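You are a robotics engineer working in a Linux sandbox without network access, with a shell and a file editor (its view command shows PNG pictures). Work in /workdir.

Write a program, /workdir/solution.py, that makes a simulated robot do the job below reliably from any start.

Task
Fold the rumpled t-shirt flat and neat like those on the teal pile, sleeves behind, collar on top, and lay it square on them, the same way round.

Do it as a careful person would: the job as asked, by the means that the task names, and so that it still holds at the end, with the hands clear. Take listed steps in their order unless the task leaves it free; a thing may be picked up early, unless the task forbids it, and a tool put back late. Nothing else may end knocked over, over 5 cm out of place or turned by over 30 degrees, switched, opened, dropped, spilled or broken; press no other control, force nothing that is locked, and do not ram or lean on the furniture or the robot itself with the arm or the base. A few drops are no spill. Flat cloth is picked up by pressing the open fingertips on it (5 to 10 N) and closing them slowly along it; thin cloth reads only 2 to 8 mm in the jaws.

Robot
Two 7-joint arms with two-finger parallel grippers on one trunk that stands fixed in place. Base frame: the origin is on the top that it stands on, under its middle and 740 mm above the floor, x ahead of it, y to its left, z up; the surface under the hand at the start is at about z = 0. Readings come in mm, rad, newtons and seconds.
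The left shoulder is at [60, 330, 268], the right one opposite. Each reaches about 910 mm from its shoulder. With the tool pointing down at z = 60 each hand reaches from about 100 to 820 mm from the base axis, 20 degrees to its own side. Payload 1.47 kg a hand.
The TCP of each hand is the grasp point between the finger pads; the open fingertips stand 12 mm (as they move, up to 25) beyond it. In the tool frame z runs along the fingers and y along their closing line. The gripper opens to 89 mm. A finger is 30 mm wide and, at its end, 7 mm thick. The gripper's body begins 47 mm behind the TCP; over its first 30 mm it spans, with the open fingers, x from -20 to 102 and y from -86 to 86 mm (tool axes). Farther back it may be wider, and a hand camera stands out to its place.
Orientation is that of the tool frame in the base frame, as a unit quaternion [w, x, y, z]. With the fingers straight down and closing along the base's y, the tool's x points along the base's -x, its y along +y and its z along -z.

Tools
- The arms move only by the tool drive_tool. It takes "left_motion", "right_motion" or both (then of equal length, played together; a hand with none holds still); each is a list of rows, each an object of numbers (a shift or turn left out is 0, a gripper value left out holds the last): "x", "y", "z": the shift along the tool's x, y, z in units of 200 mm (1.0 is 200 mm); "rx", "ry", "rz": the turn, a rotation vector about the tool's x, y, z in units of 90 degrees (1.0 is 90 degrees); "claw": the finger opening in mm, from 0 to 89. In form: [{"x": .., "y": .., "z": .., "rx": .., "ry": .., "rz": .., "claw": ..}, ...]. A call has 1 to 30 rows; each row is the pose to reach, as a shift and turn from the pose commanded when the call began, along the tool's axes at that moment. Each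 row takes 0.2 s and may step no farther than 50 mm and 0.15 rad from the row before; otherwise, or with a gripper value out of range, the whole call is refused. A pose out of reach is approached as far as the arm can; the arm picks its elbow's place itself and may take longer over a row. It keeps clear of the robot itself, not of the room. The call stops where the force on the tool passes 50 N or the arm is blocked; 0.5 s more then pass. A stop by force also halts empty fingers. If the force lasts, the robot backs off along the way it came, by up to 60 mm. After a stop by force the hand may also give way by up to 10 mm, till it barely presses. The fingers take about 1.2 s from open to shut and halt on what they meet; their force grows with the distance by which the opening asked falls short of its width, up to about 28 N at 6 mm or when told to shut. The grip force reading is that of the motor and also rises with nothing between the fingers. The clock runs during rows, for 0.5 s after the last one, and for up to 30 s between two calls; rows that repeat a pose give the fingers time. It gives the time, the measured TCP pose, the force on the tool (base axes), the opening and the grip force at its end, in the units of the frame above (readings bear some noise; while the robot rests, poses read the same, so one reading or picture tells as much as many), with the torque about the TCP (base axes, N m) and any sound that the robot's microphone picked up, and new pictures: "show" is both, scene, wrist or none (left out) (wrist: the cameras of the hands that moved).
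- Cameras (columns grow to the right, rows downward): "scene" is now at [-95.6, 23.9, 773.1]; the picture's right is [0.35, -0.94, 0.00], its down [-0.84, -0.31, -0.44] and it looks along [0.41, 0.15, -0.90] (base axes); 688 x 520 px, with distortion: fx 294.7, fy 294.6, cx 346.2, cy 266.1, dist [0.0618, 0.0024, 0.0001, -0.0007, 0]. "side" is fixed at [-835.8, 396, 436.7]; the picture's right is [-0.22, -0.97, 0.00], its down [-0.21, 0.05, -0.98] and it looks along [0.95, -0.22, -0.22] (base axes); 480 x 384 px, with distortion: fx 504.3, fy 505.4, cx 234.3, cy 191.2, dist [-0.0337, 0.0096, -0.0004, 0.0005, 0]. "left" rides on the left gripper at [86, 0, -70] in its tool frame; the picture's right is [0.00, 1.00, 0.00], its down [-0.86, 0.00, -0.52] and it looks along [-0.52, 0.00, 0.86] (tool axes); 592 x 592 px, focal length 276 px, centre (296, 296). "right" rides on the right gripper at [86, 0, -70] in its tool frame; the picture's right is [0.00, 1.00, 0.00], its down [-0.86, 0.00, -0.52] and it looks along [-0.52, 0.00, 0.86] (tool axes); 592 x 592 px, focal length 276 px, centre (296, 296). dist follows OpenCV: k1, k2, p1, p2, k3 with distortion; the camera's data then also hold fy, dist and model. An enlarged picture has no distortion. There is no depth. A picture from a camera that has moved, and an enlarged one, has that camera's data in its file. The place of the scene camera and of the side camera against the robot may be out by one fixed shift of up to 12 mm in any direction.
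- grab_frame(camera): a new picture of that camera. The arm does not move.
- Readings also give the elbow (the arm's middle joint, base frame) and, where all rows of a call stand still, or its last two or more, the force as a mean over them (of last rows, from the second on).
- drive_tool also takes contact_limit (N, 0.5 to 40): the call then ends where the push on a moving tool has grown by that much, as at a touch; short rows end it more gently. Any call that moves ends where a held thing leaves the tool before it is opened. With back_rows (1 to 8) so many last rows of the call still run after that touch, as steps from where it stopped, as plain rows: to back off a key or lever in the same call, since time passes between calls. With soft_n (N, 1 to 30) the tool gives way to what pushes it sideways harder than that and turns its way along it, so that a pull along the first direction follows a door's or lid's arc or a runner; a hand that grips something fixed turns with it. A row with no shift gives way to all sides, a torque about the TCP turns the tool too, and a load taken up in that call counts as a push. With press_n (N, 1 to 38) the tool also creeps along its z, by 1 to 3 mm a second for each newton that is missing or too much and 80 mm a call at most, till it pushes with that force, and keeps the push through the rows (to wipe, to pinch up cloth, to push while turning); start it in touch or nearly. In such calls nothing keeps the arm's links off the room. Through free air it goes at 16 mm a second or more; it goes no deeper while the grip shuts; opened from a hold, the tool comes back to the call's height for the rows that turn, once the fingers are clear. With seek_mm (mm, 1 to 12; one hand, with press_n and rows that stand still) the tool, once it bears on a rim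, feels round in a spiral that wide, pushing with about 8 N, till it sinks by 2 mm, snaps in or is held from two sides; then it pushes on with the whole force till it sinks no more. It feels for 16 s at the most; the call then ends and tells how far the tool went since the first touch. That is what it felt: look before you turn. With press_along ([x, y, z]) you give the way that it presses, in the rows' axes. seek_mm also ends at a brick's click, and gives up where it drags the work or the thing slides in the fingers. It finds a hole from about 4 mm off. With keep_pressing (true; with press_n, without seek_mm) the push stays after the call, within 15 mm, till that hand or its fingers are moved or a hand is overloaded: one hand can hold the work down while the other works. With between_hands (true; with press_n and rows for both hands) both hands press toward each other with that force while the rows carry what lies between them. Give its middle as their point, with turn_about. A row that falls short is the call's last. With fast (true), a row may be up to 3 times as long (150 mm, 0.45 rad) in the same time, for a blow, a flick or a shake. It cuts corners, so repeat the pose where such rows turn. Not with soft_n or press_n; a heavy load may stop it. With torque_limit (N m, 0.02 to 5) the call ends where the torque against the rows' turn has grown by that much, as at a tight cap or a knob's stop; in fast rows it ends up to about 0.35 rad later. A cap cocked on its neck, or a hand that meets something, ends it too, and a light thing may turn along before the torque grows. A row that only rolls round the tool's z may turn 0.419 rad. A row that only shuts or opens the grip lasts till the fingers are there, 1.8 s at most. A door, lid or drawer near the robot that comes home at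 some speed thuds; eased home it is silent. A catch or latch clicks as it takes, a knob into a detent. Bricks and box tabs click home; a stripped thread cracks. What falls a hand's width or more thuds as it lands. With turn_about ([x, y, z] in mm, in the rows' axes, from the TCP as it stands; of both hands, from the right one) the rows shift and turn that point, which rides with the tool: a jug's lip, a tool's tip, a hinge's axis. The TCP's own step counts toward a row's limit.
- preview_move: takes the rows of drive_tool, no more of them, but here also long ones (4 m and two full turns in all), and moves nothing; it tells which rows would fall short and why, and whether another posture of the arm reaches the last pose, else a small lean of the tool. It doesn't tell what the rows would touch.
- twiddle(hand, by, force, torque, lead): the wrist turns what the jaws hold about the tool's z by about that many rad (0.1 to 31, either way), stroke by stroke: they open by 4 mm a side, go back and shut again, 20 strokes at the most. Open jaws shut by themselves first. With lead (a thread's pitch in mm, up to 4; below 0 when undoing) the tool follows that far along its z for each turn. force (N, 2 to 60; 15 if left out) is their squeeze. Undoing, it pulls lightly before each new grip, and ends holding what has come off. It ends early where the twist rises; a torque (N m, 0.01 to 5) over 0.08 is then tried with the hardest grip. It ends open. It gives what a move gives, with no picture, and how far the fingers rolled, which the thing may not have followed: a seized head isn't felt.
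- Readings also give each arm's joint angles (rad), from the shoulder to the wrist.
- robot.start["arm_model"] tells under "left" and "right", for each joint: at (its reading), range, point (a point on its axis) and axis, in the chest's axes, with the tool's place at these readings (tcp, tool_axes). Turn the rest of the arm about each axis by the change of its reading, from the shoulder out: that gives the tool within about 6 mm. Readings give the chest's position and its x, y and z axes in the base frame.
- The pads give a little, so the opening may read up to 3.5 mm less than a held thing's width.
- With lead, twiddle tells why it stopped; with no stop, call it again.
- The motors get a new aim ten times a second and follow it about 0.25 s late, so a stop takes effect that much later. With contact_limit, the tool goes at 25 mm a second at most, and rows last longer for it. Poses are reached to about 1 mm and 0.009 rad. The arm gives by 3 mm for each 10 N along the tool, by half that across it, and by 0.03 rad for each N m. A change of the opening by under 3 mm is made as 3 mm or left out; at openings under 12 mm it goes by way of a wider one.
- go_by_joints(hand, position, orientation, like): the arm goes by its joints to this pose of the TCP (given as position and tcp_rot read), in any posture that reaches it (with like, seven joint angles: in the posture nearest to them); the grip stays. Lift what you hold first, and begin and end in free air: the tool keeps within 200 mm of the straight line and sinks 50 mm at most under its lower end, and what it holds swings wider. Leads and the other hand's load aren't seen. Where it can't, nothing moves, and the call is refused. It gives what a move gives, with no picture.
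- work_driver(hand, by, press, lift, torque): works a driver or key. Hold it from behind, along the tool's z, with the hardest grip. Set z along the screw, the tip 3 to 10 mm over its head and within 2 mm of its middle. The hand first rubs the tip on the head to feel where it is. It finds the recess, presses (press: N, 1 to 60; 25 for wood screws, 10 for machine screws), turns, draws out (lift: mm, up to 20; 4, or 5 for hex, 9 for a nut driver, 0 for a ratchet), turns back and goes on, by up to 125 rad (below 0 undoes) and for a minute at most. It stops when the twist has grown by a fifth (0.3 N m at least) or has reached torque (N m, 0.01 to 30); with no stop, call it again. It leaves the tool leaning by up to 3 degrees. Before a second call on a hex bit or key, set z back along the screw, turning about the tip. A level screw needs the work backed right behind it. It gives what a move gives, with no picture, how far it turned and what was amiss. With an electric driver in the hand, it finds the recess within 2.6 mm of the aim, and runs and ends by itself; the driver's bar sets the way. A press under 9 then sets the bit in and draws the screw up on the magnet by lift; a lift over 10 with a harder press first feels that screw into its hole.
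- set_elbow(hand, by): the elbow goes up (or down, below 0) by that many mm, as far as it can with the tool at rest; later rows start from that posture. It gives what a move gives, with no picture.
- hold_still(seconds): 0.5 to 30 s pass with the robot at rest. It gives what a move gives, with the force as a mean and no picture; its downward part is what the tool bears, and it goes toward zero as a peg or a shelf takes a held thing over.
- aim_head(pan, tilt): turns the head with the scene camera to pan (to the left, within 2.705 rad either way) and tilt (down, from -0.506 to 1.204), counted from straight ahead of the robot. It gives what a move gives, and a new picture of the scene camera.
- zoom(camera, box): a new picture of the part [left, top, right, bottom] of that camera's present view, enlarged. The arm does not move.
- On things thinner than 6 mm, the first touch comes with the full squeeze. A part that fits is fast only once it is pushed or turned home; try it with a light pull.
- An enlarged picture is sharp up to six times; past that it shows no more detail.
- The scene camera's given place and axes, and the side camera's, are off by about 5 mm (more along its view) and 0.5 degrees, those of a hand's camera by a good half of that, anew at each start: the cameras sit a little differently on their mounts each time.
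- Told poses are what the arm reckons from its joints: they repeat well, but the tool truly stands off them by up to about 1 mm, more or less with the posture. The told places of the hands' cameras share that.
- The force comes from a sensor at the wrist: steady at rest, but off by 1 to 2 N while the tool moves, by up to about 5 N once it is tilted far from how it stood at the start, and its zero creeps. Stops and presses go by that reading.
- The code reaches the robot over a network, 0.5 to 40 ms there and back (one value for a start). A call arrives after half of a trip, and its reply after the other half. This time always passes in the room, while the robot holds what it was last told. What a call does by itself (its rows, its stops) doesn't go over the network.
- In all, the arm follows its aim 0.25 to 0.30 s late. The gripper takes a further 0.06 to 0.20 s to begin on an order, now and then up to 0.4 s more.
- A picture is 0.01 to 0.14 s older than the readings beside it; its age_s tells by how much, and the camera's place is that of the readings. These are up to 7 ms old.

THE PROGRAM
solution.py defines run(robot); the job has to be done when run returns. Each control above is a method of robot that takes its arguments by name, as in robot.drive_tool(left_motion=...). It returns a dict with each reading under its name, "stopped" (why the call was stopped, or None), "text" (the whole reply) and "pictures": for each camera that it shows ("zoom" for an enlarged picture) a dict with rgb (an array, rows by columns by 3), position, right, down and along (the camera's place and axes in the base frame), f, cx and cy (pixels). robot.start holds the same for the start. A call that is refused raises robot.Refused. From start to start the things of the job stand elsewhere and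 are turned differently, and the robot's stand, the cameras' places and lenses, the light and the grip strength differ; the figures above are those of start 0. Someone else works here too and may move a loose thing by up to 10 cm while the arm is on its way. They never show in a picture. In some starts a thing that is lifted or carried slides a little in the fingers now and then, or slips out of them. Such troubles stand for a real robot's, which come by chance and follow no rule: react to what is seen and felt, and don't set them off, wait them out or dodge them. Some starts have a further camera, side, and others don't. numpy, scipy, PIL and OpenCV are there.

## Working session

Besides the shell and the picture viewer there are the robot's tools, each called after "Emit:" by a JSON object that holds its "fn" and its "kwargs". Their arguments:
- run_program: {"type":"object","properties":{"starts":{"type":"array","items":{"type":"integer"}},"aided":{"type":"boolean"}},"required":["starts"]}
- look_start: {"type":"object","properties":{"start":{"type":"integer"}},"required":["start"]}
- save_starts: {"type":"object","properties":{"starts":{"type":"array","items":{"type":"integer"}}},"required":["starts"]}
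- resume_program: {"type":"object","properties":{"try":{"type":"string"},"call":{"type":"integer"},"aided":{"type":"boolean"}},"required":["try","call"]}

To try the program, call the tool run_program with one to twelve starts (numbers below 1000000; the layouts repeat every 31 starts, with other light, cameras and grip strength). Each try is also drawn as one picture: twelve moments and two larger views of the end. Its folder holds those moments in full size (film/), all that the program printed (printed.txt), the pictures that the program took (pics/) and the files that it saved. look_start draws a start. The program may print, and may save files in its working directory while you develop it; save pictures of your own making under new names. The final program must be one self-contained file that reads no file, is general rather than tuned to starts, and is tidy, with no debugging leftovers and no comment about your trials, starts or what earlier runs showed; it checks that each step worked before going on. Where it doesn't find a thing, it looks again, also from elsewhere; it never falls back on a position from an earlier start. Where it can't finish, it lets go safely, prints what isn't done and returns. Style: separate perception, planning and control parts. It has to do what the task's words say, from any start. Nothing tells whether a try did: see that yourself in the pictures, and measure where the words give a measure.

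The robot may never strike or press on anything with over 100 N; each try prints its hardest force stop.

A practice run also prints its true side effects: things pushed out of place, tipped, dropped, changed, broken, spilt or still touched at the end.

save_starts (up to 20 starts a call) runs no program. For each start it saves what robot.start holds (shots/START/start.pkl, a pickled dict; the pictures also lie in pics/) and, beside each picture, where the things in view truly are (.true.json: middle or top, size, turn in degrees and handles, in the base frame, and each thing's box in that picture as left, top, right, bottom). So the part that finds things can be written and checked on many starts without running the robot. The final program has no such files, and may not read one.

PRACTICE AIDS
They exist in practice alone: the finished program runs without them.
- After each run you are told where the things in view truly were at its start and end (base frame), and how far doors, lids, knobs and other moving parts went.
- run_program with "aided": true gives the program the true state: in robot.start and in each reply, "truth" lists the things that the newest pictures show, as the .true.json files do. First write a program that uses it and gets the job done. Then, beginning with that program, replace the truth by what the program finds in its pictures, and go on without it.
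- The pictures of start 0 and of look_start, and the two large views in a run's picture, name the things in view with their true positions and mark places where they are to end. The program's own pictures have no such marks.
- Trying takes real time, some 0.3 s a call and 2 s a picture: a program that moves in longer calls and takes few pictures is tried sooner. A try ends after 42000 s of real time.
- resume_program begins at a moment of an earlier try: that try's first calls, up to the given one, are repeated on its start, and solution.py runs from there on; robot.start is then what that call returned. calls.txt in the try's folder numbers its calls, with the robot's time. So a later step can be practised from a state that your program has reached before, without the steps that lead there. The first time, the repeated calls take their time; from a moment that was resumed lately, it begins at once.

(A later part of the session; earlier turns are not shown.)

```bash
cd /workdir; cat exp/lib0.py exp/kin.py exp/prim.py exp/prim2.py
```

```text
import time
import numpy as np, cv2
from scipy.spatial.transform import Rotation as Rot
HANDS=('left','right')
DOWN=np.diag([-1.,1.,-1.])
def rot(axis,deg): 
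    a=np.asarray(axis,float); return Rot.from_rotvec(a/np.linalg.norm(a)*np.radians(deg)).as_matrix()
def Rz(d): return rot([0,0,1],d)
def Rx(d): return rot([1,0,0],d)
def Ry(d): return rot([0,1,0],d)
def down(yaw=0): return Rz(yaw)@DOWN
def q2R(q): return Rot.from_quat([q[1],q[2],q[3],q[0]]).as_matrix()
def R2q(R):
    q=Rot.from_matrix(R).as_quat(); return [float(q[3]),float(q[0]),float(q[1]),float(q[2])]
def V(*a): return np.array(a,float)
class Bot:
    def __init__(s,robot):
        s.r=robot; s.last=dict(robot.start); s.t0=time.time()
    def upd(s,rep):
        s.last.update(rep)
        if rep.get('stopped'): print('  stopped:',rep['stopped'])
        return rep
    def pos(s,h): return np.array(s.last[h+'_position'],float)
    def R(s,h): return q2R(s.last[h+'_tcp_rot'])
    def row(s,h,p,R,claw=None):
        R0=s.R(h); d=R0.T@(p-s.pos(h))/200; w=Rot.from_matrix(R0.T@R).as_rotvec()/(np.pi/2)
        r=dict(zip(('x','y','z','rx','ry','rz'),map(float,[*d,*w])))
        if claw is not None: r['claw']=float(claw)
        return r
    def play(s,paths,**kw):
        n=max(len(p) for p in paths.values())
        for i in range(0,n,30):
            m={h+'_motion':[s.row(h,*p[min(j,len(p)-1)]) for j in range(i,min(n,i+30))] for h,p in paths.items()}
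            rep=s.upd(s.r.drive_tool(**m,**kw))
            if rep['stopped']: break
        return rep
    def path(s,goals,step=45,turn=0.13):
        # goals: hand -> list of (p,R[,claw]) waypoints, equal counts
        cur={h:(s.pos(h),s.R(h)) for h in goals}; out={h:[] for h in goals}
        for k in range(len(next(iter(goals.values())))):
            n=1; seg={}
            for h,g in goals.items():
                p,R=g[k][0],g[k][1]; c=g[k][2] if len(g[k])>2 else None
                p=cur[h][0] if p is None else np.array(p,float); R=cur[h][1] if R is None else R
                w=Rot.from_matrix(cur[h][1].T@R).as_rotvec()
                n=max(n,int(np.ceil(np.linalg.norm(p-cur[h][0])/step)),int(np.ceil(np.linalg.norm(w)/turn))); seg[h]=(p,R,w,c)
            for h,(p,R,w,c) in seg.items():
                for i in range(1,n+1):
                    out[h].append((cur[h][0]+(p-cur[h][0])*i/n,cur[h][1]@Rot.from_rotvec(w*i/n).as_matrix(),c))
                cur[h]=(p,R)
        return out
    def go(s,left=None,right=None,step=45,turn=0.13,**kw):
        g={h:(v if isinstance(v,list) else [v]) for h,v in (('left',left),('right',right)) if v is not None}
        return s.play(s.path(g,step,turn),**kw)
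    def claw(s,hs,c,n=1,**kw):
        if isinstance(hs,str): hs=[hs]
        return s.upd(s.r.drive_tool(**{h+'_motion':[{'claw':float(c)}]*n for h in hs},**kw))
    def pic(s,cam):
        rep=s.r.grab_frame(camera=cam); s.tr(rep); return rep['pictures'][cam]
    def zoom(s,cam,box):
        rep=s.r.zoom(camera=cam,box=box); return rep['pictures']['zoom']
    def head(s,pan,tilt):
        rep=s.upd(s.r.aim_head(pan=pan,tilt=tilt)); s.tr(rep); return rep['pictures']['scene']
    def tr(s,rep):
        t=rep.get('truth')
        if t:
            if isinstance(t,dict): t=t.get('things',t)
            for x in t:
                if x['name']=='teal t-shirt': print('   truth',{k:v for k,v in x.items() if k not in('name','box')})
    def st(s,tag=''):
        l=s.last
        print(f"[{tag}] t={l['t']} real={time.time()-s.t0:.0f}")
        for h in HANDS: print('  ',h,l[h+'_position'],'F',l[h+'_contact_force'],'open',l[h+'_opening'],'ff',l[h+'_finger_force'],'q',l[h+'_joint angles'],'elb',l[h+'_elbow'])
class Kin:
    def __init__(s,start,h):
        m=start['arm_model'][h]; s.h=h
        o=np.array(start['chest position'],float)
        s.at=np.array(m['at']); s.lim=np.array(m['range'])
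        s.pt=np.array(m['point'])+o; s.ax=np.array(m['axis'],float); s.ax/=np.linalg.norm(s.ax,axis=1)[:,None]
        s.tcp=np.array(m['tcp'])+o; u,_,vt=np.linalg.svd(np.array(m['tool_axes'],float).T); s.R0=u@vt
        s.sh=s.pt[0]; s.sg=np.sign(s.ax[0][2])
    def fk(s,q):
        R=np.eye(3); t=np.zeros(3); P=[];A=[]
        for i in range(7):
            p=R@s.pt[i]+t; a=R@s.ax[i]; P.append(p);A.append(a)
            Ri=cv2.Rodrigues(a*(q[i]-s.at[i]))[0]
            R=Ri@R; t=Ri@(t-p)+p
        return R@s.tcp+t,R@s.R0,np.array(P),np.array(A)
    def ik(s,p,R,q=None,it=60,swivel=0.0):
        if q is None:
            d=p-s.sh; az=np.arctan2(d[1],d[0])
            q=np.array([az*s.sg,-0.2,0,1.9,0,1.4,0.])
            best=None
            for q7 in (-2,0,2):
                q[6]=q7; e=np.linalg.norm(s.fk(q)[1]-R)
                if best is None or e<best[0]: best=(e,q7)
            q[6]=best[1]
        q=np.array(q,float)
        for _ in range(it):
            pp,RR,P,A=s.fk(q)
            e=np.r_[(p-pp)/300,cv2.Rodrigues(R@RR.T)[0].ravel(),0.05*(swivel-q[2])]
            J=np.vstack([np.cross(A,pp-P).T/300,A.T,0.05*np.eye(7)[2]])
            dq=np.linalg.solve(J.T@J+1e-4*np.eye(7),J.T@e)
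            dq*=min(1,0.4/max(np.abs(dq).max(),1e-9))
            q=np.clip(q+dq,s.lim[:,0]+.03,s.lim[:,1]-.03)
            if np.abs(dq).max()<1e-4: break
        pp,RR,P,A=s.fk(q)
        return q,np.linalg.norm(p-pp)+300*np.linalg.norm(cv2.Rodrigues(R@RR.T)[0])
def goj(b,h,p,R):
    if not hasattr(b,'kin'): b.kin={k:Kin(b.r.start,k) for k in HANDS} if 'arm_model' in b.r.start else {k:Kin(MODEL,k) for k in HANDS}
    q,e=b.kin[h].ik(np.array(p,float),R)
    if e>1: print('ik err',h,p,e)
    return b.upd(b.r.go_by_joints(hand=h,position=[float(x) for x in p],orientation=R2q(R),like=[float(x) for x in q]))
def shirt(rep):
    for x in rep.get('truth') or []:
        if x['name']=='teal t-shirt': return x
MODEL= {'arm_model': {'left': {'at': [-0.96237, -0.2906, 0.48258, 1.94691, 0.13439, 1.45438, 2.62847], 'range': [[-3.05433, 3.05433], [-2.02458, 2.05949], [-3.05433, 3.05433], [-0.05236, 3.15905], [-3.05433, 3.05433], [-1.65806, 3.10669], [-3.05433, 3.05433]], 'point': [[60.0, 330.0, 0.0], [60.0, 330.0, 0.0], [12.0, 261.1, 280.7], [57.5, 283.7, 294.1], [366.7, 446.0, 330.7], [366.7, 446.0, 330.7], [433.0, 483.3, 233.7]], 'axis': [[0.0, 0.0, -1.0], [-0.8206, 0.5715, 0.0], [0.1638, 0.2352, -0.9581], [-0.4727, 0.8711, 0.133], [-0.8655, -0.4873, 0.1158], [-0.4907, 0.8714, -0.0001], [-0.0003, -0.0001, 1.0]], 'slides': [False, False, False, False, False, False, False], 'tcp': [433.0, 483.3, 83.9], 'tool_axes': [[-1.0, 0.0003, -0.0003], [0.0003, 1.0, 0.0001], [0.0003, 0.0001, -1.0]]}, 'right': {'at': [0.75643, 0.0356, 0.07575, 1.70955, -0.00279, 1.39609, -2.30907], 'range': [[-3.05433, 3.05433], [-2.02458, 2.05949], [-3.05433, 3.05433], [-0.05236, 3.15905], [-3.05433, 3.05433], [-1.65806, 3.10669], [-3.05433, 3.05433]], 'point': [[60.0, -330.0, 0.0], [60.0, -330.0, 0.0], [67.6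, -322.8, 292.9], [102.9, -284.1, 291.0], [339.1, -24.8, 308.0], [339.1, -24.8, 308.0], [390.3, 31.5, 211.0]], 'axis': [[0.0, 0.0, 1.0], [-0.6863, 0.7273, 0.0], [0.0259, 0.0244, 0.9994], [-0.7394, 0.6733, 0.0027], [0.6628, 0.7285, -0.1733], [-0.7397, 0.6729, -0.0001], [0.0004, 0.0003, -1.0]], 'slides': [False, False, False, False, False, False, False], 'tcp': [390.3, 31.5, 61.2], 'tool_axes': [[-1.0, -0.0001, -0.0004], [-0.0001, 1.0, 0.0003], [0.0004, 0.0003, -1.0]]}}, 'chest position': [0.0, 0.0, 268.1]}
SG={'left':1,'right':-1}; OTHER={'left':'right','right':'left'}
def inward(h,pitch,az=0):
    s=SG[h]; return Rz(az)@rot([1,0,0],-s*(90-pitch))@down(-90*s)
def T(b,cam='scene'):
    rep=b.r.grab_frame(camera=cam); b.last.update({k:v for k,v in rep.items() if k!='stopped'}); t=shirt(rep)
    if t is None: print('no truth'); return b.T
    print('   T',t['own_corners'],'neck',t['neck'],'open',t['lies_open'],'top',t['top_z'])
    b.T=t; return t
def snap(b,tag,cams=('scene',)):
    for c in cams:
        if c=='zoom': p=b.zoom('scene',[150,110,540,400])
        else: p=b.r.grab_frame(camera=c)['pictures'][c]
        b.n=getattr(b,'n',0)+1
        import pickle; pickle.dump((p,{k:v for k,v in b.last.items() if k not in('pictures','text')}),open(f'{b.n:03d}_{tag}_{c}.pkl','wb'))
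        cv2.imwrite(f'{b.n:03d}_{tag}_{c}.png',p['rgb'][...,::-1])
def note(b,tag):
    l=b.last
    print(f"[{tag}] t={l['t']} real={time.time()-b.t0:.0f} L{l['left_position']} o{l['left_opening']} F{l['left_contact_force']} R{l['right_position']} o{l['right_opening']} F{l['right_contact_force']}")
_upd=Bot.upd
def upd2(s,rep):
    for line in rep.get('text','').split('\n'):
        if 'reach' in line or 'sound' in line or 'slid' in line or 'left the' in line: print('   !',line)
    return _upd(s,rep)
Bot.upd=upd2
def catch(b,h,p,pitch=25):
    R=inward(h,pitch); z=R[:,2]
    b.go(**{h:(p-z*70,R,80)}); snap(b,'precatch',(h,))
    b.go(**{h:[(p+z*5,R,80)]})
    b.claw(h,0); note(b,'caught'); snap(b,'caught',(h,))
def swap(b,new,X=330,Z=700):
    old=OTHER[new]; s=SG[new]; pn,po=b.pos(new),b.pos(old)
    d=np.linalg.norm(pn-po); mid=(pn[2]+po[2])/2+40; w=min(0.4*d,200)
    b.go(**{new:(V(X,s*w,mid),inward(new,45)),old:(V(X,-s*w,mid),inward(old,45))},step=50)
    note(b,'level'); 
def ori(yaw,lean=(0,0)):
    l=np.array(lean,float); n=np.linalg.norm(l)
    return (rot([l[1],-l[0],0],n) if n>1e-6 else np.eye(3))@down(yaw)
YAW0={'left':270.,'right':90.}
def IN(h,pitch): return dict(yaw=YAW0[h],lean=(0,-SG[h]*(90-pitch)))
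class B2(Bot):
    def __init__(s,robot):
        super().__init__(robot); s.par={}; s.kin={k:Kin(robot.start,k) for k in HANDS}
    def jgo(s,h,p,yaw,lean=(0,0)):
        goj(s,h,p,ori(yaw,lean)); s.par[h]=np.array([yaw,*lean],float)
    def mv(s,step=48,turn=8.0,**kw):
        goals={h:(kw.pop(h) if isinstance(kw[h],list) else [kw.pop(h)]) for h in HANDS if kw.get(h) is not None}
        for h in HANDS: kw.pop(h,None)
        cur={h:(s.pos(h),s.par[h]) for h in goals}; out={h:[] for h in goals}
        for k in range(max(len(g) for g in goals.values())):
            n=1; seg={}
            for h,g in goals.items():
                w=g[k] if k<len(g) else {}
                p=np.array(w.get('p',cur[h][0]),float); a=np.array([w.get('yaw',cur[h][1][0]),*w.get('lean',cur[h][1][1:])],float)
                n=max(n,w.get('n',1),int(np.ceil(np.linalg.norm(p-cur[h][0])/w.get('step',step))),int(np.ceil(np.linalg.norm(a-cur[h][1])/turn))); seg[h]=(p,a,w.get('claw'))
            for h,(p,a,c) in seg.items():
                for i in range(1,n+1):
                    ai=cur[h][1]+(a-cur[h][1])*i/n
                    out[h].append((cur[h][0]+(p-cur[h][0])*i/n,ori(ai[0],ai[1:]),c))
                cur[h]=(p,a)
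        for h in goals: s.par[h]=cur[h][1]
        r=s.play(out,**kw)
        for h in goals:
            e=np.linalg.norm(s.pos(h)-cur[h][0])
            if e>4: print('   short',h,round(e,1),cur[h][0].round(),s.last[h+'_joint angles'])
            if s.last[h+'_elbow'][0]<-70: print('   elbow',h,s.last[h+'_elbow'])
        return r
def pick_yaw(h,p,c,other=None):
    az=np.degrees(np.arctan2(p[1]-330*SG[h],p[0]-60)); a=np.degrees(np.arctan2(c[1],c[0]))-90
    best=None
    for k in range(-2,5):
        y=a+180*k
        if not az+18<y<az+342: continue
        cost=abs(y-az-180)/180
        if other is not None:
            d=np.array(other[:2])-p[:2]; cost+=2*(down(y)[:2,0]@d)/np.linalg.norm(d)
        if best is None or cost<best[0]: best=(cost,y)
    return best[1]
def near_lean(h,p,lim=243):
    d=np.array(p[:2])-V(60,330*SG[h]); r=np.linalg.norm(d)
    return (0,0) if r>lim else tuple(-d/r*min(30,np.degrees((lim-r)/230)))
def pinch(b,pts,cs,w=40,mode='press',z0=0,above=90):
    hs=list(pts); g={}
    for h in hs:
        p=V(*pts[h][:2],0); o=pts[OTHER[h]] if len(hs)==2 else None
        y=pick_yaw(h,p,cs[h],o); cur=b.pos(h)
        g[h]=[dict(p=V(cur[0],cur[1],max(cur[2],above))),dict(p=p+V(0,0,z0+above),yaw=y,lean=near_lean(h,p),claw=w),dict(p=p+V(0,0,z0+(31 if mode=='press' else 23.5)),step=35)]
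    b.mv(**g); note(b,'atpinch')
    if mode=='press':
        rows=[{'claw':float(w)}]*3+[{'claw':float(c)} for c in (w*.75,w*.5,w*.25,0)]
        b.upd(b.r.drive_tool(**{h+'_motion':rows for h in hs},press_n=7))
    else: b.claw(hs,0)
    note(b,'pinched'); snap(b,'pinched',hs)
def release(b,hs,w=45,up=90):
    b.claw(hs,w); b.mv(**{h:dict(p=b.pos(h)+V(0,0,up)) for h in hs})
def clear(b,yc=0):
    b.mv(**{h:dict(p=V(400,SG[h]*300+yc*0.5,260),yaw=YAW0[h],lean=(0,0)) for h in HANDS}); note(b,'clear')
    t=T(b); snap(b,'look',('scene','zoom','left','right')); return t
def frame(t):
    C=np.array(t['own_corners']); N=np.array(t['neck']); m=(C[0]+C[1])/2
    u=(N-m)[:2]; L=np.linalg.norm(u); u/=L; v=V(u[1],-u[0])
    if v[0]<0: v=-v
    print('   frame L',round(L),'hem',np.linalg.norm(C[0]-C[1]).round(),'span',np.linalg.norm(C[2]-C[3]).round(),[((c-m)[:2]@np.array([v,u]).T).round().tolist() for c in C])
    return m[:2],u,v,L,C
def two(pa,pb):
    return ('left','right') if pa[1]>pb[1] else ('right','left')
def P3(p,z): return V(p[0],p[1],z)
def arc(p0,p1,hgt,z1,n=6):
    out=[]
    for k in range(1,n+1):
        a=np.pi*k/n; f=(1-np.cos(a))/2
        out.append(dict(p=P3(p0[:2]+(p1[:2]-p0[:2])*f,25+(z1-25)*f+hgt*np.sin(a))))
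    return out
```

Emit:
{"fn": "run_program", "kwargs": {"starts": [7,38,1,19,11,42,73,13,44,75,30,61], "aided": true}}

```text
start 7: the program ran to its end; ended at 124 s after 79 calls; force stops 0; side effects: none; picture: runs/008_start7/film.png
truly, at the start (base frame, mm): teal t-shirt middle [213.0, 123.0, 26.0], its own corners (two of the hem, then the upper outer ends) [[230.0, 115.0, 1.0], [203.0, 176.0, 1.0], [185.0, 214.0, 5.0], [271.0, 43.0, 1.0]], the middle of its top edge [226.0, 237.0, 1.0], 24% lying open; folded teal t-shirt middle [268.0, -238.0, 31.0], turned -71.0 degrees; folded teal t-shirt middle [271.0, -243.0, 10.0], turned -74.0 degrees
truly, at the end (base frame, mm): teal t-shirt middle [327.0, 14.0, 14.0], its own corners (two of the hem, then the upper outer ends) [[429.0, 241.0, 13.0], [463.0, -19.0, 1.0], [229.0, -107.0, 11.0], [313.0, 29.0, 13.0]], the middle of its top edge [314.0, 1.0, 2.0], 40% lying open; folded teal t-shirt middle [263.0, -240.0, 31.0], turned -70.0 degrees; folded teal t-shirt middle [270.0, -244.0, 10.0], turned -74.0 degrees

start 38: the program ran to its end; ended at 59 s after 39 calls; force stops 0; side effects: none; picture: runs/008_start38/film.png
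truly, at the start (base frame, mm): teal t-shirt middle [213.0, 123.0, 26.0], its own corners (two of the hem, then the upper outer ends) [[230.0, 115.0, 1.0], [203.0, 176.0, 1.0], [185.0, 214.0, 5.0], [271.0, 43.0, 1.0]], the middle of its top edge [226.0, 237.0, 1.0], 24% lying open; folded teal t-shirt middle [268.0, -238.0, 31.0], turned -71.0 degrees; folded teal t-shirt middle [271.0, -243.0, 10.0], turned -74.0 degrees
truly, at the end (base frame, mm): teal t-shirt middle [501.0, -179.0, 17.0], its own corners (two of the hem, then the upper outer ends) [[462.0, -412.0, 9.0], [374.0, -157.0, 2.0], [490.0, -33.0, 1.0], [476.0, -184.0, 2.0]], the middle of its top edge [507.0, -114.0, 10.0], 35% lying open; folded teal t-shirt middle [268.0, -238.0, 31.0], turned -71.0 degrees; folded teal t-shirt middle [271.0, -243.0, 10.0], turned -74.0 degrees

start 1: the program ran to its end; ended at 53 s after 37 calls; force stops 1, the hardest at 53 N; side effects: ts tee is still touched; picture: runs/008_start1/film.png
truly, at the start (base frame, mm): teal t-shirt middle [169.0, -30.0, 26.0], its own corners (two of the hem, then the upper outer ends) [[183.0, -43.0, 1.0], [172.0, 23.0, 1.0], [165.0, 64.0, 5.0], [204.0, -122.0, 1.0]], the middle of its top edge [210.0, 77.0, 1.0], 24% lying open; folded teal t-shirt middle [290.0, -231.0, 31.0], turned -88.0 degrees; folded teal t-shirt middle [289.0, -239.0, 10.0], turned -91.0 degrees
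truly, at the end (base frame, mm): teal t-shirt middle [425.0, 60.0, 365.0], its own corners (two of the hem, then the upper outer ends) [[427.0, 2.0, 220.0], [418.0, 113.0, 161.0], [443.0, 243.0, 426.0], [394.0, -40.0, 342.0]], the middle of its top edge [462.0, 51.0, 362.0], 17% lying open

start 19: the program ran to its end; ended at 55 s after 37 calls; force stops 0; side effects: ts tee is still touched; picture: runs/008_start19/film.png
truly, at the start (base frame, mm): teal t-shirt middle [209.0, 2.0, 26.0], its own corners (two of the hem, then the upper outer ends) [[224.0, -10.0, 1.0], [207.0, 55.0, 1.0], [195.0, 95.0, 5.0], [253.0, -87.0, 1.0]], the middle of its top edge [239.0, 113.0, 1.0], 24% lying open; folded teal t-shirt middle [275.0, -250.0, 31.0], turned -84.0 degrees; folded teal t-shirt middle [277.0, -254.0, 10.0], turned -86.0 degrees
truly, at the end (base frame, mm): teal t-shirt middle [429.0, -69.0, 209.0], its own corners (two of the hem, then the upper outer ends) [[399.0, -1.0, 173.0], [379.0, -37.0, 238.0], [400.0, -42.0, 342.0], [430.0, -50.0, 24.0]], the middle of its top edge [397.0, -94.0, 142.0], 13% lying open; folded teal t-shirt middle [275.0, -250.0, 31.0], turned -84.0 degrees

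start 11: the program ran to its end; ended at 43 s after 30 calls; force stops 0; side effects: ts tee is still touched; picture: runs/008_start11/film.png
truly, at the start (base frame, mm): teal t-shirt middle [319.0, 130.0, 26.0], its own corners (two of the hem, then the upper outer ends) [[302.0, 140.0, 1.0], [326.0, 77.0, 1.0], [341.0, 38.0, 5.0], [266.0, 214.0, 1.0]], the middle of its top edge [300.0, 17.0, 1.0], 24% lying open; folded teal t-shirt middle [195.0, 499.0, 31.0], turned 84.0 degrees; folded teal t-shirt middle [197.0, 512.0, 10.0], turned 82.0 degrees
truly, at the end (base frame, mm): teal t-shirt middle [315.0, 0.0, 11.0], its own corners (two of the hem, then the upper outer ends) [[417.0, 223.0, 3.0], [457.0, -63.0, 1.0], [255.0, -236.0, 53.0], [331.0, 133.0, 22.0]], the middle of its top edge [219.0, -34.0, 2.0], 57% lying open

start 42: the program ran to its end; ended at 43 s after 30 calls; force stops 0; side effects: ts tee is still touched; picture: runs/008_start42/film.png
truly, at the start (base frame, mm): teal t-shirt middle [319.0, 130.0, 26.0], its own corners (two of the hem, then the upper outer ends) [[302.0, 140.0, 1.0], [326.0, 77.0, 1.0], [341.0, 38.0, 5.0], [266.0, 214.0, 1.0]], the middle of its top edge [300.0, 17.0, 1.0], 24% lying open; folded teal t-shirt middle [195.0, 499.0, 31.0], turned 84.0 degrees; folded teal t-shirt middle [197.0, 512.0, 10.0], turned 82.0 degrees
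truly, at the end (base frame, mm): teal t-shirt middle [298.0, -5.0, 11.0], its own corners (two of the hem, then the upper outer ends) [[407.0, 219.0, 2.0], [485.0, -72.0, 2.0], [260.0, -229.0, 59.0], [244.0, 148.0, 22.0]], the middle of its top edge [210.0, -46.0, 2.0], 58% lying open

start 73: the program ran to its end; ended at 43 s after 30 calls; force stops 0; side effects: ts tee is still touched; picture: runs/008_start73/film.png
truly, at the start (base frame, mm): teal t-shirt middle [319.0, 130.0, 26.0], its own corners (two of the hem, then the upper outer ends) [[302.0, 140.0, 1.0], [326.0, 77.0, 1.0], [341.0, 38.0, 5.0], [266.0, 214.0, 1.0]], the middle of its top edge [300.0, 17.0, 1.0], 24% lying open; folded teal t-shirt middle [195.0, 499.0, 31.0], turned 84.0 degrees; folded teal t-shirt middle [197.0, 512.0, 10.0], turned 82.0 degrees
truly, at the end (base frame, mm): teal t-shirt middle [327.0, 21.0, 15.0], its own corners (two of the hem, then the upper outer ends) [[437.0, 212.0, 2.0], [455.0, -71.0, 2.0], [257.0, -237.0, 59.0], [303.0, 188.0, 18.0]], the middle of its top edge [235.0, -3.0, 2.0], 50% lying open

start 13: the program ran to its end; ended at 46 s after 30 calls; force stops 0; side effects: ts tee is still touched; picture: runs/008_start13/film.png
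truly, at the start (base frame, mm): teal t-shirt middle [269.0, 97.0, 26.0], its own corners (two of the hem, then the upper outer ends) [[250.0, 98.0, 1.0], [300.0, 54.0, 1.0], [332.0, 26.0, 5.0], [184.0, 147.0, 1.0]], the middle of its top edge [304.0, -12.0, 1.0], 24% lying open; folded teal t-shirt middle [264.0, 410.0, 31.0], turned 108.0 degrees; folded teal t-shirt middle [262.0, 414.0, 10.0], turned 105.0 degrees
truly, at the end (base frame, mm): teal t-shirt middle [302.0, 30.0, 10.0], its own corners (two of the hem, then the upper outer ends) [[433.0, 242.0, 2.0], [440.0, -49.0, 2.0], [256.0, -226.0, 52.0], [255.0, 192.0, 25.0]], the middle of its top edge [206.0, -8.0, 3.0], 58% lying open

start 44: the program ran to its end; ended at 39 s after 30 calls; force stops 0; side effects: ts tee is still touched; picture: runs/008_start44/film.png
truly, at the start (base frame, mm): teal t-shirt middle [269.0, 97.0, 26.0], its own corners (two of the hem, then the upper outer ends) [[250.0, 98.0, 1.0], [300.0, 54.0, 1.0], [332.0, 26.0, 5.0], [184.0, 147.0, 1.0]], the middle of its top edge [304.0, -12.0, 1.0], 24% lying open; folded teal t-shirt middle [264.0, 409.0, 31.0], turned 108.0 degrees; folded teal t-shirt middle [262.0, 414.0, 10.0], turned 105.0 degrees
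truly, at the end (base frame, mm): teal t-shirt middle [296.0, -30.0, 13.0], its own corners (two of the hem, then the upper outer ends) [[397.0, 201.0, 4.0], [498.0, -76.0, 2.0], [258.0, -235.0, 54.0], [254.0, 112.0, 32.0]], the middle of its top edge [183.0, -77.0, 2.0], 59% lying open

start 75: the program ran to its end; ended at 41 s after 30 calls; force stops 0; side effects: ts tee is still touched; picture: runs/008_start75/film.png
truly, at the start (base frame, mm): teal t-shirt middle [269.0, 97.0, 26.0], its own corners (two of the hem, then the upper outer ends) [[250.0, 98.0, 1.0], [300.0, 54.0, 1.0], [332.0, 26.0, 5.0], [184.0, 147.0, 1.0]], the middle of its top edge [304.0, -12.0, 1.0], 24% lying open; folded teal t-shirt middle [264.0, 410.0, 31.0], turned 108.0 degrees; folded teal t-shirt middle [262.0, 414.0, 10.0], turned 105.0 degrees
truly, at the end (base frame, mm): teal t-shirt middle [299.0, 14.0, 11.0], its own corners (two of the hem, then the upper outer ends) [[429.0, 215.0, 3.0], [481.0, -88.0, 2.0], [260.0, -231.0, 62.0], [248.0, 191.0, 25.0]], the middle of its top edge [201.0, -19.0, 2.0], 57% lying open

start 30: the program ran to its end; ended at 9 s after 5 calls; force stops 0; side effects: none; picture: runs/008_start30/film.png
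truly, at the start (base frame, mm): teal t-shirt middle [296.0, 214.0, 26.0], its own corners (two of the hem, then the upper outer ends) [[277.0, 215.0, 1.0], [325.0, 169.0, 1.0], [356.0, 140.0, 5.0], [212.0, 267.0, 1.0]], the middle of its top edge [327.0, 103.0, 1.0], 24% lying open; folded teal t-shirt middle [265.0, 497.0, 31.0], turned 121.0 degrees; folded teal t-shirt middle [263.0, 508.0, 10.0], turned 119.0 degrees
truly, at the end (base frame, mm): teal t-shirt middle [296.0, 214.0, 26.0], its own corners (two of the hem, then the upper outer ends) [[277.0, 215.0, 1.0], [325.0, 169.0, 1.0], [356.0, 140.0, 5.0], [212.0, 267.0, 1.0]], the middle of its top edge [327.0, 103.0, 1.0], 24% lying open; folded teal t-shirt middle [265.0, 497.0, 31.0], turned 121.0 degrees; folded teal t-shirt middle [263.0, 508.0, 10.0], turned 119.0 degrees

start 61: the program ran to its end; ended at 9 s after 5 calls; force stops 0; side effects: none; picture: runs/008_start61/film.png
truly, at the start (base frame, mm): teal t-shirt middle [296.0, 214.0, 26.0], its own corners (two of the hem, then the upper outer ends) [[277.0, 215.0, 1.0], [325.0, 169.0, 1.0], [356.0, 140.0, 5.0], [212.0, 267.0, 1.0]], the middle of its top edge [327.0, 103.0, 1.0], 24% lying open; folded teal t-shirt middle [265.0, 497.0, 31.0], turned 121.0 degrees; folded teal t-shirt middle [263.0, 508.0, 10.0], turned 119.0 degrees
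truly, at the end (base frame, mm): teal t-shirt middle [296.0, 214.0, 26.0], its own corners (two of the hem, then the upper outer ends) [[277.0, 215.0, 1.0], [325.0, 169.0, 1.0], [356.0, 140.0, 5.0], [212.0, 267.0, 1.0]], the middle of its top edge [327.0, 103.0, 1.0], 24% lying open; folded teal t-shirt middle [265.0, 497.0, 31.0], turned 121.0 degrees; folded teal t-shirt middle [263.0, 508.0, 10.0], turned 119.0 degrees
```

```bash
cd /workdir; for s in 7 38 1 19; do echo == $s; cat runs/008_start$s/log.txt | cut -c1-220; done
```

```text
== 7
SSa press
   truth {'centre': [213.0, 123.0, 26.0], 'corners': [[301.0, 21.0, 7.0], [260.0, 228.0, 8.0], [107.0, 171.0, 5.0], [142.0, 52.0, 31.0]], 'top_z': 73.0, 'own_corners': [[230.0, 115.0, 1.0], [203.0, 176.0, 1.0], [185.0, 2
[ready] t=9.4 real=38 L[275.2, 45.7, 150.0] o88.8 F[0.2, 0.0, 0.2] R[399.9, -200.2, 240.3] o88.8 F[-0.7, -0.1, 0.4]
[atpinch] t=11.0 real=66 L[274.4, 46.4, 33.9] o49.9 F[0.0, 0.4, -0.2] R[399.9, -200.2, 240.4] o88.8 F[-0.6, -0.2, 0.5]
[pinched] t=14.7 real=258 L[275.6, 44.7, 27.3] o7.2 F[1.2, 0.3, 6.5] R[399.9, -200.2, 240.4] o88.8 F[-0.7, -0.2, 0.6]
   short left 4.1 [370. 110. 690.] [0.361, -0.112, -0.225, 1.025, 0.819, 1.951, 2.126]
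[hung] t=21.5 real=536 L[367.5, 108.2, 686.6] o7.2 F[0.0, 0.0, -0.7] R[399.9, -200.0, 240.2] o88.8 F[-0.4, -0.1, 0.4]
   T [[366.0, 144.0, 441.0], [402.0, 20.0, 290.0], [348.0, 14.0, 288.0], [367.0, 90.0, 671.0]] neck [328.0, 87.0, 491.0] open 0.12 top 697.0
lowest 2 [348.  14. 288.]
[caught] t=30.5 real=822 L[367.5, 108.2, 686.6] o7.2 F[0.0, 0.1, -0.5] R[347.6, 18.6, 297.0] o4.3 F[-0.3, 0.1, 0.5]
D 400.26532450363476
[diag] t=33.3 real=912 L[450.2, 317.1, 330.5] o7.2 F[-0.2, -0.3, -0.2] R[450.8, -97.9, 330.1] o4.0 F[-0.7, 0.4, -0.4]
   T [[474.0, 304.0, 56.0], [457.0, 11.0, 15.0], [449.0, -104.0, 325.0], [450.0, 311.0, 307.0]] neck [446.0, 113.0, 217.0] open 0.17 top 346.0
[laid] t=36.3 real=1018 L[290.7, 318.4, 69.7] o7.2 F[0.0, 0.0, 0.2] R[290.4, -96.9, 69.9] o4.0 F[-0.3, 0.2, 0.1]
   T [[469.0, 311.0, 2.0], [464.0, 21.0, 1.0], [288.0, -103.0, 66.0], [286.0, 317.0, 45.0]] neck [324.0, 121.0, 2.0] open 0.54 top 83.0
   T [[469.0, 311.0, 2.0], [464.0, 21.0, 1.0], [259.0, -98.0, 1.0], [285.0, 317.0, 45.0]] neck [325.0, 124.0, 2.0] open 0.58 top 75.0
[atpinch] t=45.2 real=1311 L[290.6, 318.4, 69.7] o7.2 F[0.0, -0.1, 0.1] R[264.9, -83.2, 31.5] o39.6 F[-0.3, 0.0, 0.2]
[pinched] t=52.4 real=1499 L[290.7, 318.4, 69.7] o7.2 F[0.1, -0.1, 0.2] R[266.5, -82.1, 27.0] o4.3 F[1.1, -0.3, 6.4]
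   short left 6.8 [450. 330. 460.] [0.166, -0.197, -0.225, 1.583, 0.141, 1.766, 1.534]
   short right 8.7 [ 450. -110.  460.] [-0.18, -0.108, 0.56, 1.504, 0.234, 1.658, 1.962]
[second] t=59.9 real=1684 L[450.6, 323.0, 459.7] o7.2 F[0.6, -12.5, -0.5] R[446.9, -103.1, 457.6] o4.3 F[-0.8, 12.6, 0.0]
   T [[469.0, 276.0, 193.0], [463.0, -14.0, 164.0], [447.0, -90.0, 436.0], [450.0, 317.0, 436.0]] neck [448.0, 93.0, 370.0] open 0.12 top 461.0
   short left 5.9 [255. 330.  32.] [0.147, -0.309, -0.202, 2.985, -0.098, 0.705, 1.628]
   short right 7.6 [ 255. -110.   32.] [-0.045, -0.052, 0.799, 2.712, 0.346, 0.656, 2.032]
[flat] t=63.6 real=1795 L[258.3, 334.8, 33.0] o6.8 F[1.3, -23.4, 1.3] R[261.5, -110.5, 36.0] o4.8 F[-1.2, 23.0, 2.8]
   ! right hand out of reach, approached as far as the arm can: row 1 (row 1: the arm can't take that pose from this posture; short by 0.0 mm and 0.052 rad)
   short left 8.4 [259. 332. 124.] [0.113, -0.644, -0.157, 2.889, -0.108, 1.143, 1.62]
   elbow left [-73.0, 353.0, 533.2]
   short right 22.1 [ 264. -103.  129.] [0.01, -0.407, 0.693, 2.653, 0.461, 1.065, 1.929]
   truth {'centre': [314.0, 22.0, 12.0], 'corners': [[483.0, -31.0, 8.0], [382.0, 260.0, 3.0], [152.0, 140.0, 16.0], [243.0, -139.0, 6.0]], 'top_z': 56.0, 'own_corners': [[382.0, 260.0, 3.0], [475.0, -30.0, 2.0], [245.0,
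[clear] t=71.3 real=1884 L[399.8, 356.1, 260.0] o44.9 F[0.2, -0.1, -0.1] R[399.0, -244.5, 259.9] o44.9 F[-0.1, 0.4, 0.1]
   T [[382.0, 260.0, 3.0], [475.0, -30.0, 2.0], [245.0, -117.0, 13.0], [189.0, 129.0, 1.0]] neck [327.0, -10.0, 2.0] open 0.52 top 56.0
   frame L 161 hem 305.0 span 253.0 [[-128.0, -83.0], [128.0, 83.0], [4.0, 296.0], [-195.0, 140.0]]
[atpinch] t=78.8 real=1909 L[217.1, 138.9, 31.4] o40.0 F[0.1, -0.1, 0.2] R[399.1, -244.4, 260.0] o44.9 F[-0.3, 0.0, 0.0]
[pinched] t=81.9 real=1960 L[217.3, 138.1, 28.6] o3.1 F[-1.3, 1.0, 7.1] R[399.0, -244.6, 260.0] o44.9 F[-0.4, 0.0, 0.0]
[atpinch] t=93.9 real=2078 L[400.8, 354.5, 218.8] o44.4 F[0.1, -0.2, 0.0] R[250.9, -88.8, 30.5] o39.6 F[-0.6, 0.7, 0.1]
[pinched] t=97.0 real=2140 L[400.8, 354.5, 218.8] o44.4 F[0.0, -0.2, 0.1] R[252.3, -88.6, 26.7] o0.0 F[-0.7, -1.3, 9.5]
   T [[406.0, 250.0, 14.0], [475.0, -30.0, 2.0], [229.0, -107.0, 11.0], [312.0, 26.0, 13.0]] neck [314.0, 2.0, 2.0] open 0.41 top 61.0
[atpinch] t=110.3 real=2201 L[375.6, 239.6, 31.0] o39.6 F[0.3, -0.1, 0.2] R[455.4, -40.0, 30.0] o40.0 F[-0.4, 0.3, 0.8]
[pinched] t=114.0 real=2280 L[379.0, 238.3, 28.4] o1.9 F[1.7, -0.5, 7.6] R[456.1, -38.6, 29.4] o4.0 F[-1.0, 0.7, 7.0]
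[hemin] t=115.8 real=2323 L[395.7, 222.8, 29.4] o1.9 F[-0.4, 0.0, 5.1] R[434.9, -24.0, 29.9] o4.0 F[-0.2, -0.2, 5.7]
[clear] t=123.5 real=2405 L[399.8, 355.0, 260.0] o44.9 F[0.0, 0.0, 0.0] R[400.4, -244.9, 260.6] o44.9 F[-0.3, 0.2, 0.1]
   T [[429.0, 241.0, 13.0], [463.0, -19.0, 1.0], [229.0, -107.0, 11.0], [313.0, 29.0, 13.0]] neck [314.0, 1.0, 2.0] open 0.4 top 61.0
== 38
SSb pos
   truth {'centre': [213.0, 123.0, 26.0], 'corners': [[301.0, 21.0, 7.0], [260.0, 228.0, 8.0], [107.0, 171.0, 5.0], [142.0, 52.0, 31.0]], 'top_z': 73.0, 'own_corners': [[230.0, 115.0, 1.0], [203.0, 176.0, 1.0], [185.0, 2
[ready] t=9.5 real=37 L[274.8, 46.0, 149.7] o88.8 F[0.1, 0.0, -0.4] R[400.0, -199.7, 240.3] o88.8 F[-0.3, -0.1, -0.9]
[atpinch] t=11.1 real=69 L[274.6, 45.1, 26.8] o50.0 F[0.1, 0.4, 0.9] R[399.9, -199.7, 240.3] o88.8 F[-0.3, -0.2, -0.9]
[pinched] t=16.6 real=363 L[275.6, 44.7, 28.0] o7.6 F[-0.6, -0.6, 3.7] R[400.0, -199.8, 240.3] o88.8 F[-0.3, -0.2, -0.7]
   short left 4.1 [370. 110. 690.] [0.365, -0.096, -0.229, 1.002, 0.819, 1.95, 2.14]
[hung] t=23.4 real=611 L[370.8, 106.2, 688.9] o7.2 F[-0.6, 0.3, 0.4] R[400.0, -199.8, 240.3] o88.8 F[-0.3, -0.3, -0.8]
   T [[337.0, 130.0, 442.0], [431.0, 32.0, 290.0], [373.0, 8.0, 288.0], [371.0, 86.0, 674.0]] neck [337.0, 76.0, 492.0] open 0.11 top 698.0
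lowest 2 [373.   8. 288.]
[caught] t=32.4 real=869 L[370.8, 106.2, 688.9] o7.2 F[-0.6, 0.4, 0.3] R[373.1, 12.1, 296.4] o3.6 F[-0.3, -0.2, -0.7]
D 403.62897566948783
[diag] t=35.3 real=962 L[449.0, 319.0, 329.4] o7.2 F[-0.3, -0.1, 0.0] R[450.2, -98.9, 330.4] o3.6 F[-0.2, 0.9, -0.4]
   T [[476.0, 299.0, 55.0], [462.0, 5.0, 22.0], [449.0, -104.0, 328.0], [449.0, 311.0, 306.0]] neck [433.0, 114.0, 220.0] open 0.18 top 350.0
[laid] t=37.5 real=1041 L[291.0, 320.4, 69.6] o7.2 F[-0.2, -0.1, 0.3] R[289.5, -98.7, 70.0] o3.6 F[0.5, 0.1, -0.5]
   T [[457.0, 301.0, 1.0], [458.0, 6.0, 3.0], [288.0, -104.0, 69.0], [287.0, 317.0, 45.0]] neck [312.0, 118.0, 2.0] open 0.52 top 86.0
   T [[457.0, 301.0, 2.0], [458.0, 6.0, 3.0], [269.0, -98.0, 1.0], [286.0, 317.0, 45.0]] neck [312.0, 121.0, 2.0] open 0.56 top 73.0
[atpinch] t=46.0 real=1336 L[290.5, 320.1, 70.3] o7.2 F[-0.3, 0.1, 0.1] R[274.4, -82.8, 25.2] o40.4 F[-0.2, 2.0, 10.2]
[pinched] t=48.4 real=1395 L[290.6, 320.1, 70.3] o7.2 F[-0.4, 0.1, 0.0] R[275.5, -81.6, 26.4] o4.8 F[1.7, -0.5, 7.4]
   short left 7.3 [450. 330. 460.] [0.185, -0.195, -0.239, 1.581, 0.138, 1.768, 1.536]
   short right 9.8 [ 450. -110.  460.] [-0.197, -0.094, 0.585, 1.492, 0.225, 1.663, 1.969]
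[second] t=55.8 real=1588 L[451.4, 322.9, 459.0] o7.2 F[0.1, -12.4, -0.1] R[448.4, -101.3, 456.7] o4.8 F[-0.6, 12.6, -0.1]
   T [[475.0, 271.0, 194.0], [474.0, -24.0, 166.0], [448.0, -86.0, 433.0], [451.0, 314.0, 435.0]] neck [453.0, 94.0, 365.0] open 0.13 top 459.0
   ! stopped in row 7 (left hand): the held thing left the tool; the commanded pose is now the measured one
  stopped: stopped in row 7 (left hand): the held thing left the tool; the commanded pose is now the measured one
   short left 379.5 [255. 330.  32.] [0.188, -0.073, -0.255, 1.848, 0.094, 1.431, 1.499]
   short right 380.1 [ 255. -110.   32.] [-0.237, 0.063, 0.642, 1.721, 0.091, 1.386, 1.976]
[flat] t=57.9 real=1643 L[502.4, 337.9, 319.6] o0.0 F[-0.3, 0.1, 0.3] R[503.9, -119.7, 319.1] o4.4 F[0.0, 0.1, -0.8]
Traceback (most recent call last):
  File "solution.py", line 19, in run
    try: exec(compile(open(f).read(),f,'exec'),G)
         ~~~~^^^^^^^^^^^^^^^^^^^^^^^^^^^^^^^^^^^^
  File "/workdir/cmd/001.py", line 42, in <module>
    note(b,'flat'); release(b,HANDS); b.head(0,1.1); t=clear(b,YC)
                    ~~~~~~~^^^^^^^^^
  File "<string>", line 60, in release
  File "<string>", line 27, in mv
  File "<string>", line 34, in play
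Refused: row 1 steps farther than a row can; nothing moved

Traceback (most recent call last):
  File "solution.py", line 19, in run
    try: exec(compile(open(f).read(),f,'exec'),G)
         ~~~~^^^^^^^^^^^^^^^^^^^^^^^^^^^^^^^^^^^^
  File "/workdir/cmd/002.py", line 16, in <module>
    if v[1]<0: v=-v
       ^
NameError: name 'v' is not defined. Did you mean: 'V'?

== 1
SSa press
   truth {'centre': [169.0, -30.0, 26.0], 'corners': [[240.0, 59.0, 8.0], [78.0, 43.0, 5.0], [82.0, -81.0, 31.0], [230.0, -145.0, 2.0]], 'top_z': 73.0, 'own_corners': [[183.0, -43.0, 1.0], [172.0, 23.0, 1.0], [165.0, 64.
[ready] t=9.5 real=36 L[399.9, 200.0, 240.0] o88.7 F[0.8, 0.1, -1.2] R[213.7, -31.6, 150.3] o88.7 F[-0.2, 0.4, -0.1]
[atpinch] t=11.1 real=94 L[399.9, 200.0, 240.0] o88.7 F[0.8, 0.0, -1.2] R[214.4, -29.8, 36.3] o50.8 F[-0.5, -0.1, 7.2]
[pinched] t=14.1 real=344 L[399.9, 200.0, 240.0] o88.7 F[0.6, 0.1, -1.2] R[214.8, -29.1, 36.6] o8.3 F[-0.1, 2.1, 6.0]
   short right 5.5 [ 370. -110.  690.] [0.611, -0.11, -0.419, 1.011, 0.773, 1.932, 2.152]
[hung] t=21.0 real=609 L[400.0, 200.1, 240.0] o88.7 F[0.7, 0.1, -1.2] R[368.4, -104.9, 688.0] o6.8 F[-0.4, 0.5, -0.4]
   T [[316.0, 22.0, 511.0], [313.0, -34.0, 476.0], [388.0, -48.0, 509.0], [297.0, -53.0, 634.0]] neck [382.0, -119.0, 543.0] open 0.11 top 719.0
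lowest 1 [313. -34. 476.]
   elbow left [-88.9, 297.8, 524.0]
[caught] t=27.8 real=826 L[313.6, -39.7, 485.7] o3.2 F[0.8, 0.4, -1.3] R[368.3, -104.7, 687.7] o6.8 F[-0.5, 0.3, -0.5]
D 219.1371488360657
[diag] t=30.9 real=922 L[451.1, 227.1, 330.8] o3.2 F[0.4, 0.4, -0.5] R[450.2, -6.1, 329.5] o6.5 F[0.1, 0.4, -0.5]
   T [[414.0, 198.0, 216.0], [450.0, 220.0, 302.0], [462.0, 35.0, 23.0], [411.0, 9.0, 222.0]] neck [482.0, -88.0, 208.0] open 0.18 top 340.0
[laid] t=33.3 real=993 L[289.4, 227.7, 69.5] o3.2 F[0.6, 0.0, -0.4] R[289.0, -8.0, 71.4] o6.5 F[-0.1, 0.2, -0.4]
   T [[311.0, 189.0, 2.0], [283.0, 225.0, 41.0], [464.0, 46.0, 1.0], [298.0, 3.0, 3.0]] neck [344.0, -104.0, 2.0] open 0.34 top 83.0
   T [[311.0, 189.0, 2.0], [293.0, 236.0, 20.0], [464.0, 46.0, 1.0], [298.0, 3.0, 3.0]] neck [344.0, -104.0, 2.0] open 0.34 top 83.0
[atpinch] t=41.8 real=1268 L[450.2, 47.1, 30.8] o40.5 F[0.0, -0.1, 0.4] R[289.8, -8.0, 71.8] o6.5 F[0.1, 0.1, -0.4]
[pinched] t=45.4 real=1378 L[450.1, 45.9, 28.9] o4.1 F[-0.7, -0.9, 5.9] R[289.8, -8.0, 71.8] o6.5 F[0.0, 0.1, -0.3]
  stopped: stopped in row 28 (right hand): the force on the tool passed its limit at 53 N (the readings are from after the stop); the commanded pose is now the measured one
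   short left 82.7 [450. 330. 460.] [-0.382, -0.253, 0.354, 1.667, 0.321, 1.73, 1.34]
   short right 69.2 [ 450. -110.  460.] [0.623, -0.073, -0.075, 1.529, 0.211, 1.576, 2.066]
[second] t=52.6 real=1559 L[443.7, 248.6, 446.6] o4.1 F[-1.0, -21.9, -0.2] R[429.2, -44.7, 448.1] o6.8 F[1.2, 22.2, -1.0]
   T [[428.0, 3.0, 220.0], [419.0, 113.0, 161.0], [443.0, 243.0, 426.0], [394.0, -39.0, 342.0]] neck [462.0, 51.0, 362.0] open 0.16 top 462.0
Traceback (most recent call last):
  File "solution.py", line 19, in run
    try: exec(compile(open(f).read(),f,'exec'),G)
         ~~~~^^^^^^^^^^^^^^^^^^^^^^^^^^^^^^^^^^^^
  File "/workdir/cmd/001.py", line 39, in <module>
    b.mv(**{h:[dict(p=V(590,YC+SG[h]*span/2,420)),dict(p=V(275,YC+SG[h]*span/2,60),lean=(-14,0)),dict(p=V(255,YC+SG[h]*span/2,32))] for h in HANDS})
    ~~~~^^^^^^^^^^^^^^^^^^^^^^^^^^^^^^^^^^^^^^^^^^^^^^^^^^^^^^^^^^^^^^^^^^^^^^^^^^^^^^^^^^^^^^^^^^^^^^^^^^^^^^^^^^^^^^^^^^^^^^^^^^^^^^^^^^^^^^^^^^^^
  File "<string>", line 27, in mv
  File "<string>", line 34, in play
Refused: row 1 steps farther than a row can; nothing moved

Traceback (most recent call last):
  File "solution.py", line 19, in run
    try: exec(compile(open(f).read(),f,'exec'),G)
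         ~~~~^^^^^^^^^^^^^^^^^^^^^^^^^^^^^^^^^^^^
  File "/workdir/cmd/002.py", line 4, in <module>
    if v[1]<0: v=-v
       ^
NameError: name 'v' is not defined. Did you mean: 'V'?

== 19
SSb press
   truth {'centre': [209.0, 2.0, 26.0], 'corners': [[270.0, 98.0, 8.0], [111.0, 65.0, 5.0], [128.0, -58.0, 31.0], [280.0, -113.0, 7.0]], 'top_z': 73.0, 'own_corners': [[224.0, -10.0, 1.0], [207.0, 55.0, 1.0], [195.0, 95.
[ready] t=8.3 real=29 L[253.9, 4.8, 150.2] o88.8 F[0.0, -0.2, 0.2] R[400.0, -200.3, 239.9] o88.8 F[0.0, 0.0, 0.3]
[atpinch] t=10.0 real=85 L[253.5, 3.7, 36.8] o50.4 F[-0.4, 0.6, 8.4] R[399.9, -200.3, 240.0] o88.8 F[-0.1, 0.1, 0.2]
[pinched] t=13.5 real=334 L[253.0, 4.2, 37.1] o7.2 F[-1.3, 1.1, 6.7] R[399.9, -200.3, 239.9] o88.8 F[0.0, 0.1, 0.4]
[hung] t=22.7 real=684 L[369.8, 109.9, 689.8] o6.8 F[0.0, -0.1, -0.1] R[400.0, -200.2, 239.9] o88.8 F[0.0, 0.0, 0.3]
   T [[353.0, 170.0, 429.0], [322.0, 146.0, 435.0], [404.0, 108.0, 490.0], [318.0, 109.0, 586.0]] neck [349.0, -11.0, 639.0] open 0.12 top 708.0
lowest 0 [353. 170. 429.]
[caught] t=28.5 real=874 L[369.9, 110.0, 689.7] o6.8 F[0.0, 0.3, -0.7] R[353.3, 174.5, 439.1] o7.2 F[0.4, -0.2, 0.9]
D 259.2993829533731
[diag] t=31.5 real=1012 L[449.1, 248.7, 331.4] o5.2 F[0.1, -0.3, -0.1] R[450.5, -27.2, 329.3] o7.2 F[-0.1, 1.0, 0.4]
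   T [[448.0, -23.0, 313.0], [448.0, -38.0, 332.0], [478.0, 54.0, 242.0], [404.0, 233.0, 197.0]] neck [502.0, 202.0, 259.0] open 0.18 top 369.0
[laid] t=34.5 real=1143 L[288.2, 246.6, 70.5] o5.2 F[0.0, -0.4, 0.1] R[290.3, -25.2, 71.3] o7.2 F[-0.1, 0.6, 0.1]
   T [[285.0, -24.0, 56.0], [288.0, -36.0, 76.0], [329.0, 53.0, 1.0], [292.0, 233.0, 1.0]] neck [360.0, 206.0, 13.0] open 0.22 top 109.0
   T [[258.0, -23.0, 5.0], [265.0, -40.0, 11.0], [328.0, 54.0, 1.0], [292.0, 233.0, 1.0]] neck [361.0, 206.0, 13.0] open 0.25 top 77.0
[atpinch] t=43.8 real=1417 L[288.2, 246.7, 70.6] o5.2 F[0.1, 0.0, 0.2] R[321.5, 68.6, 33.5] o40.4 F[0.1, -1.2, 6.7]
[pinched] t=47.8 real=1537 L[288.2, 246.7, 70.5] o5.2 F[0.2, -0.1, 0.2] R[320.1, 69.3, 32.3] o4.4 F[-1.1, 0.4, 6.4]
   ! stopped in row 22 (left hand): the held thing left the tool; the commanded pose is now the measured one
  stopped: stopped in row 22 (left hand): the held thing left the tool; the commanded pose is now the measured one
   short left 78.4 [450. 330. 460.] [0.098, -0.347, -0.07, 1.89, 0.112, 1.637, 1.611]
   short right 89.4 [ 450. -110.  460.] [-0.796, -0.367, 1.121, 1.684, 0.456, 1.583, 1.187]
[second] t=54.3 real=1692 L[415.0, 293.4, 400.1] o0.0 F[-0.1, -0.1, 0.0] R[420.6, -52.6, 398.3] o4.0 F[0.0, -0.1, -0.6]
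   T [[405.0, 10.0, 176.0], [379.0, -33.0, 237.0], [401.0, -41.0, 342.0], [443.0, -37.0, 25.0]] neck [397.0, -78.0, 142.0] open 0.12 top 389.0
```

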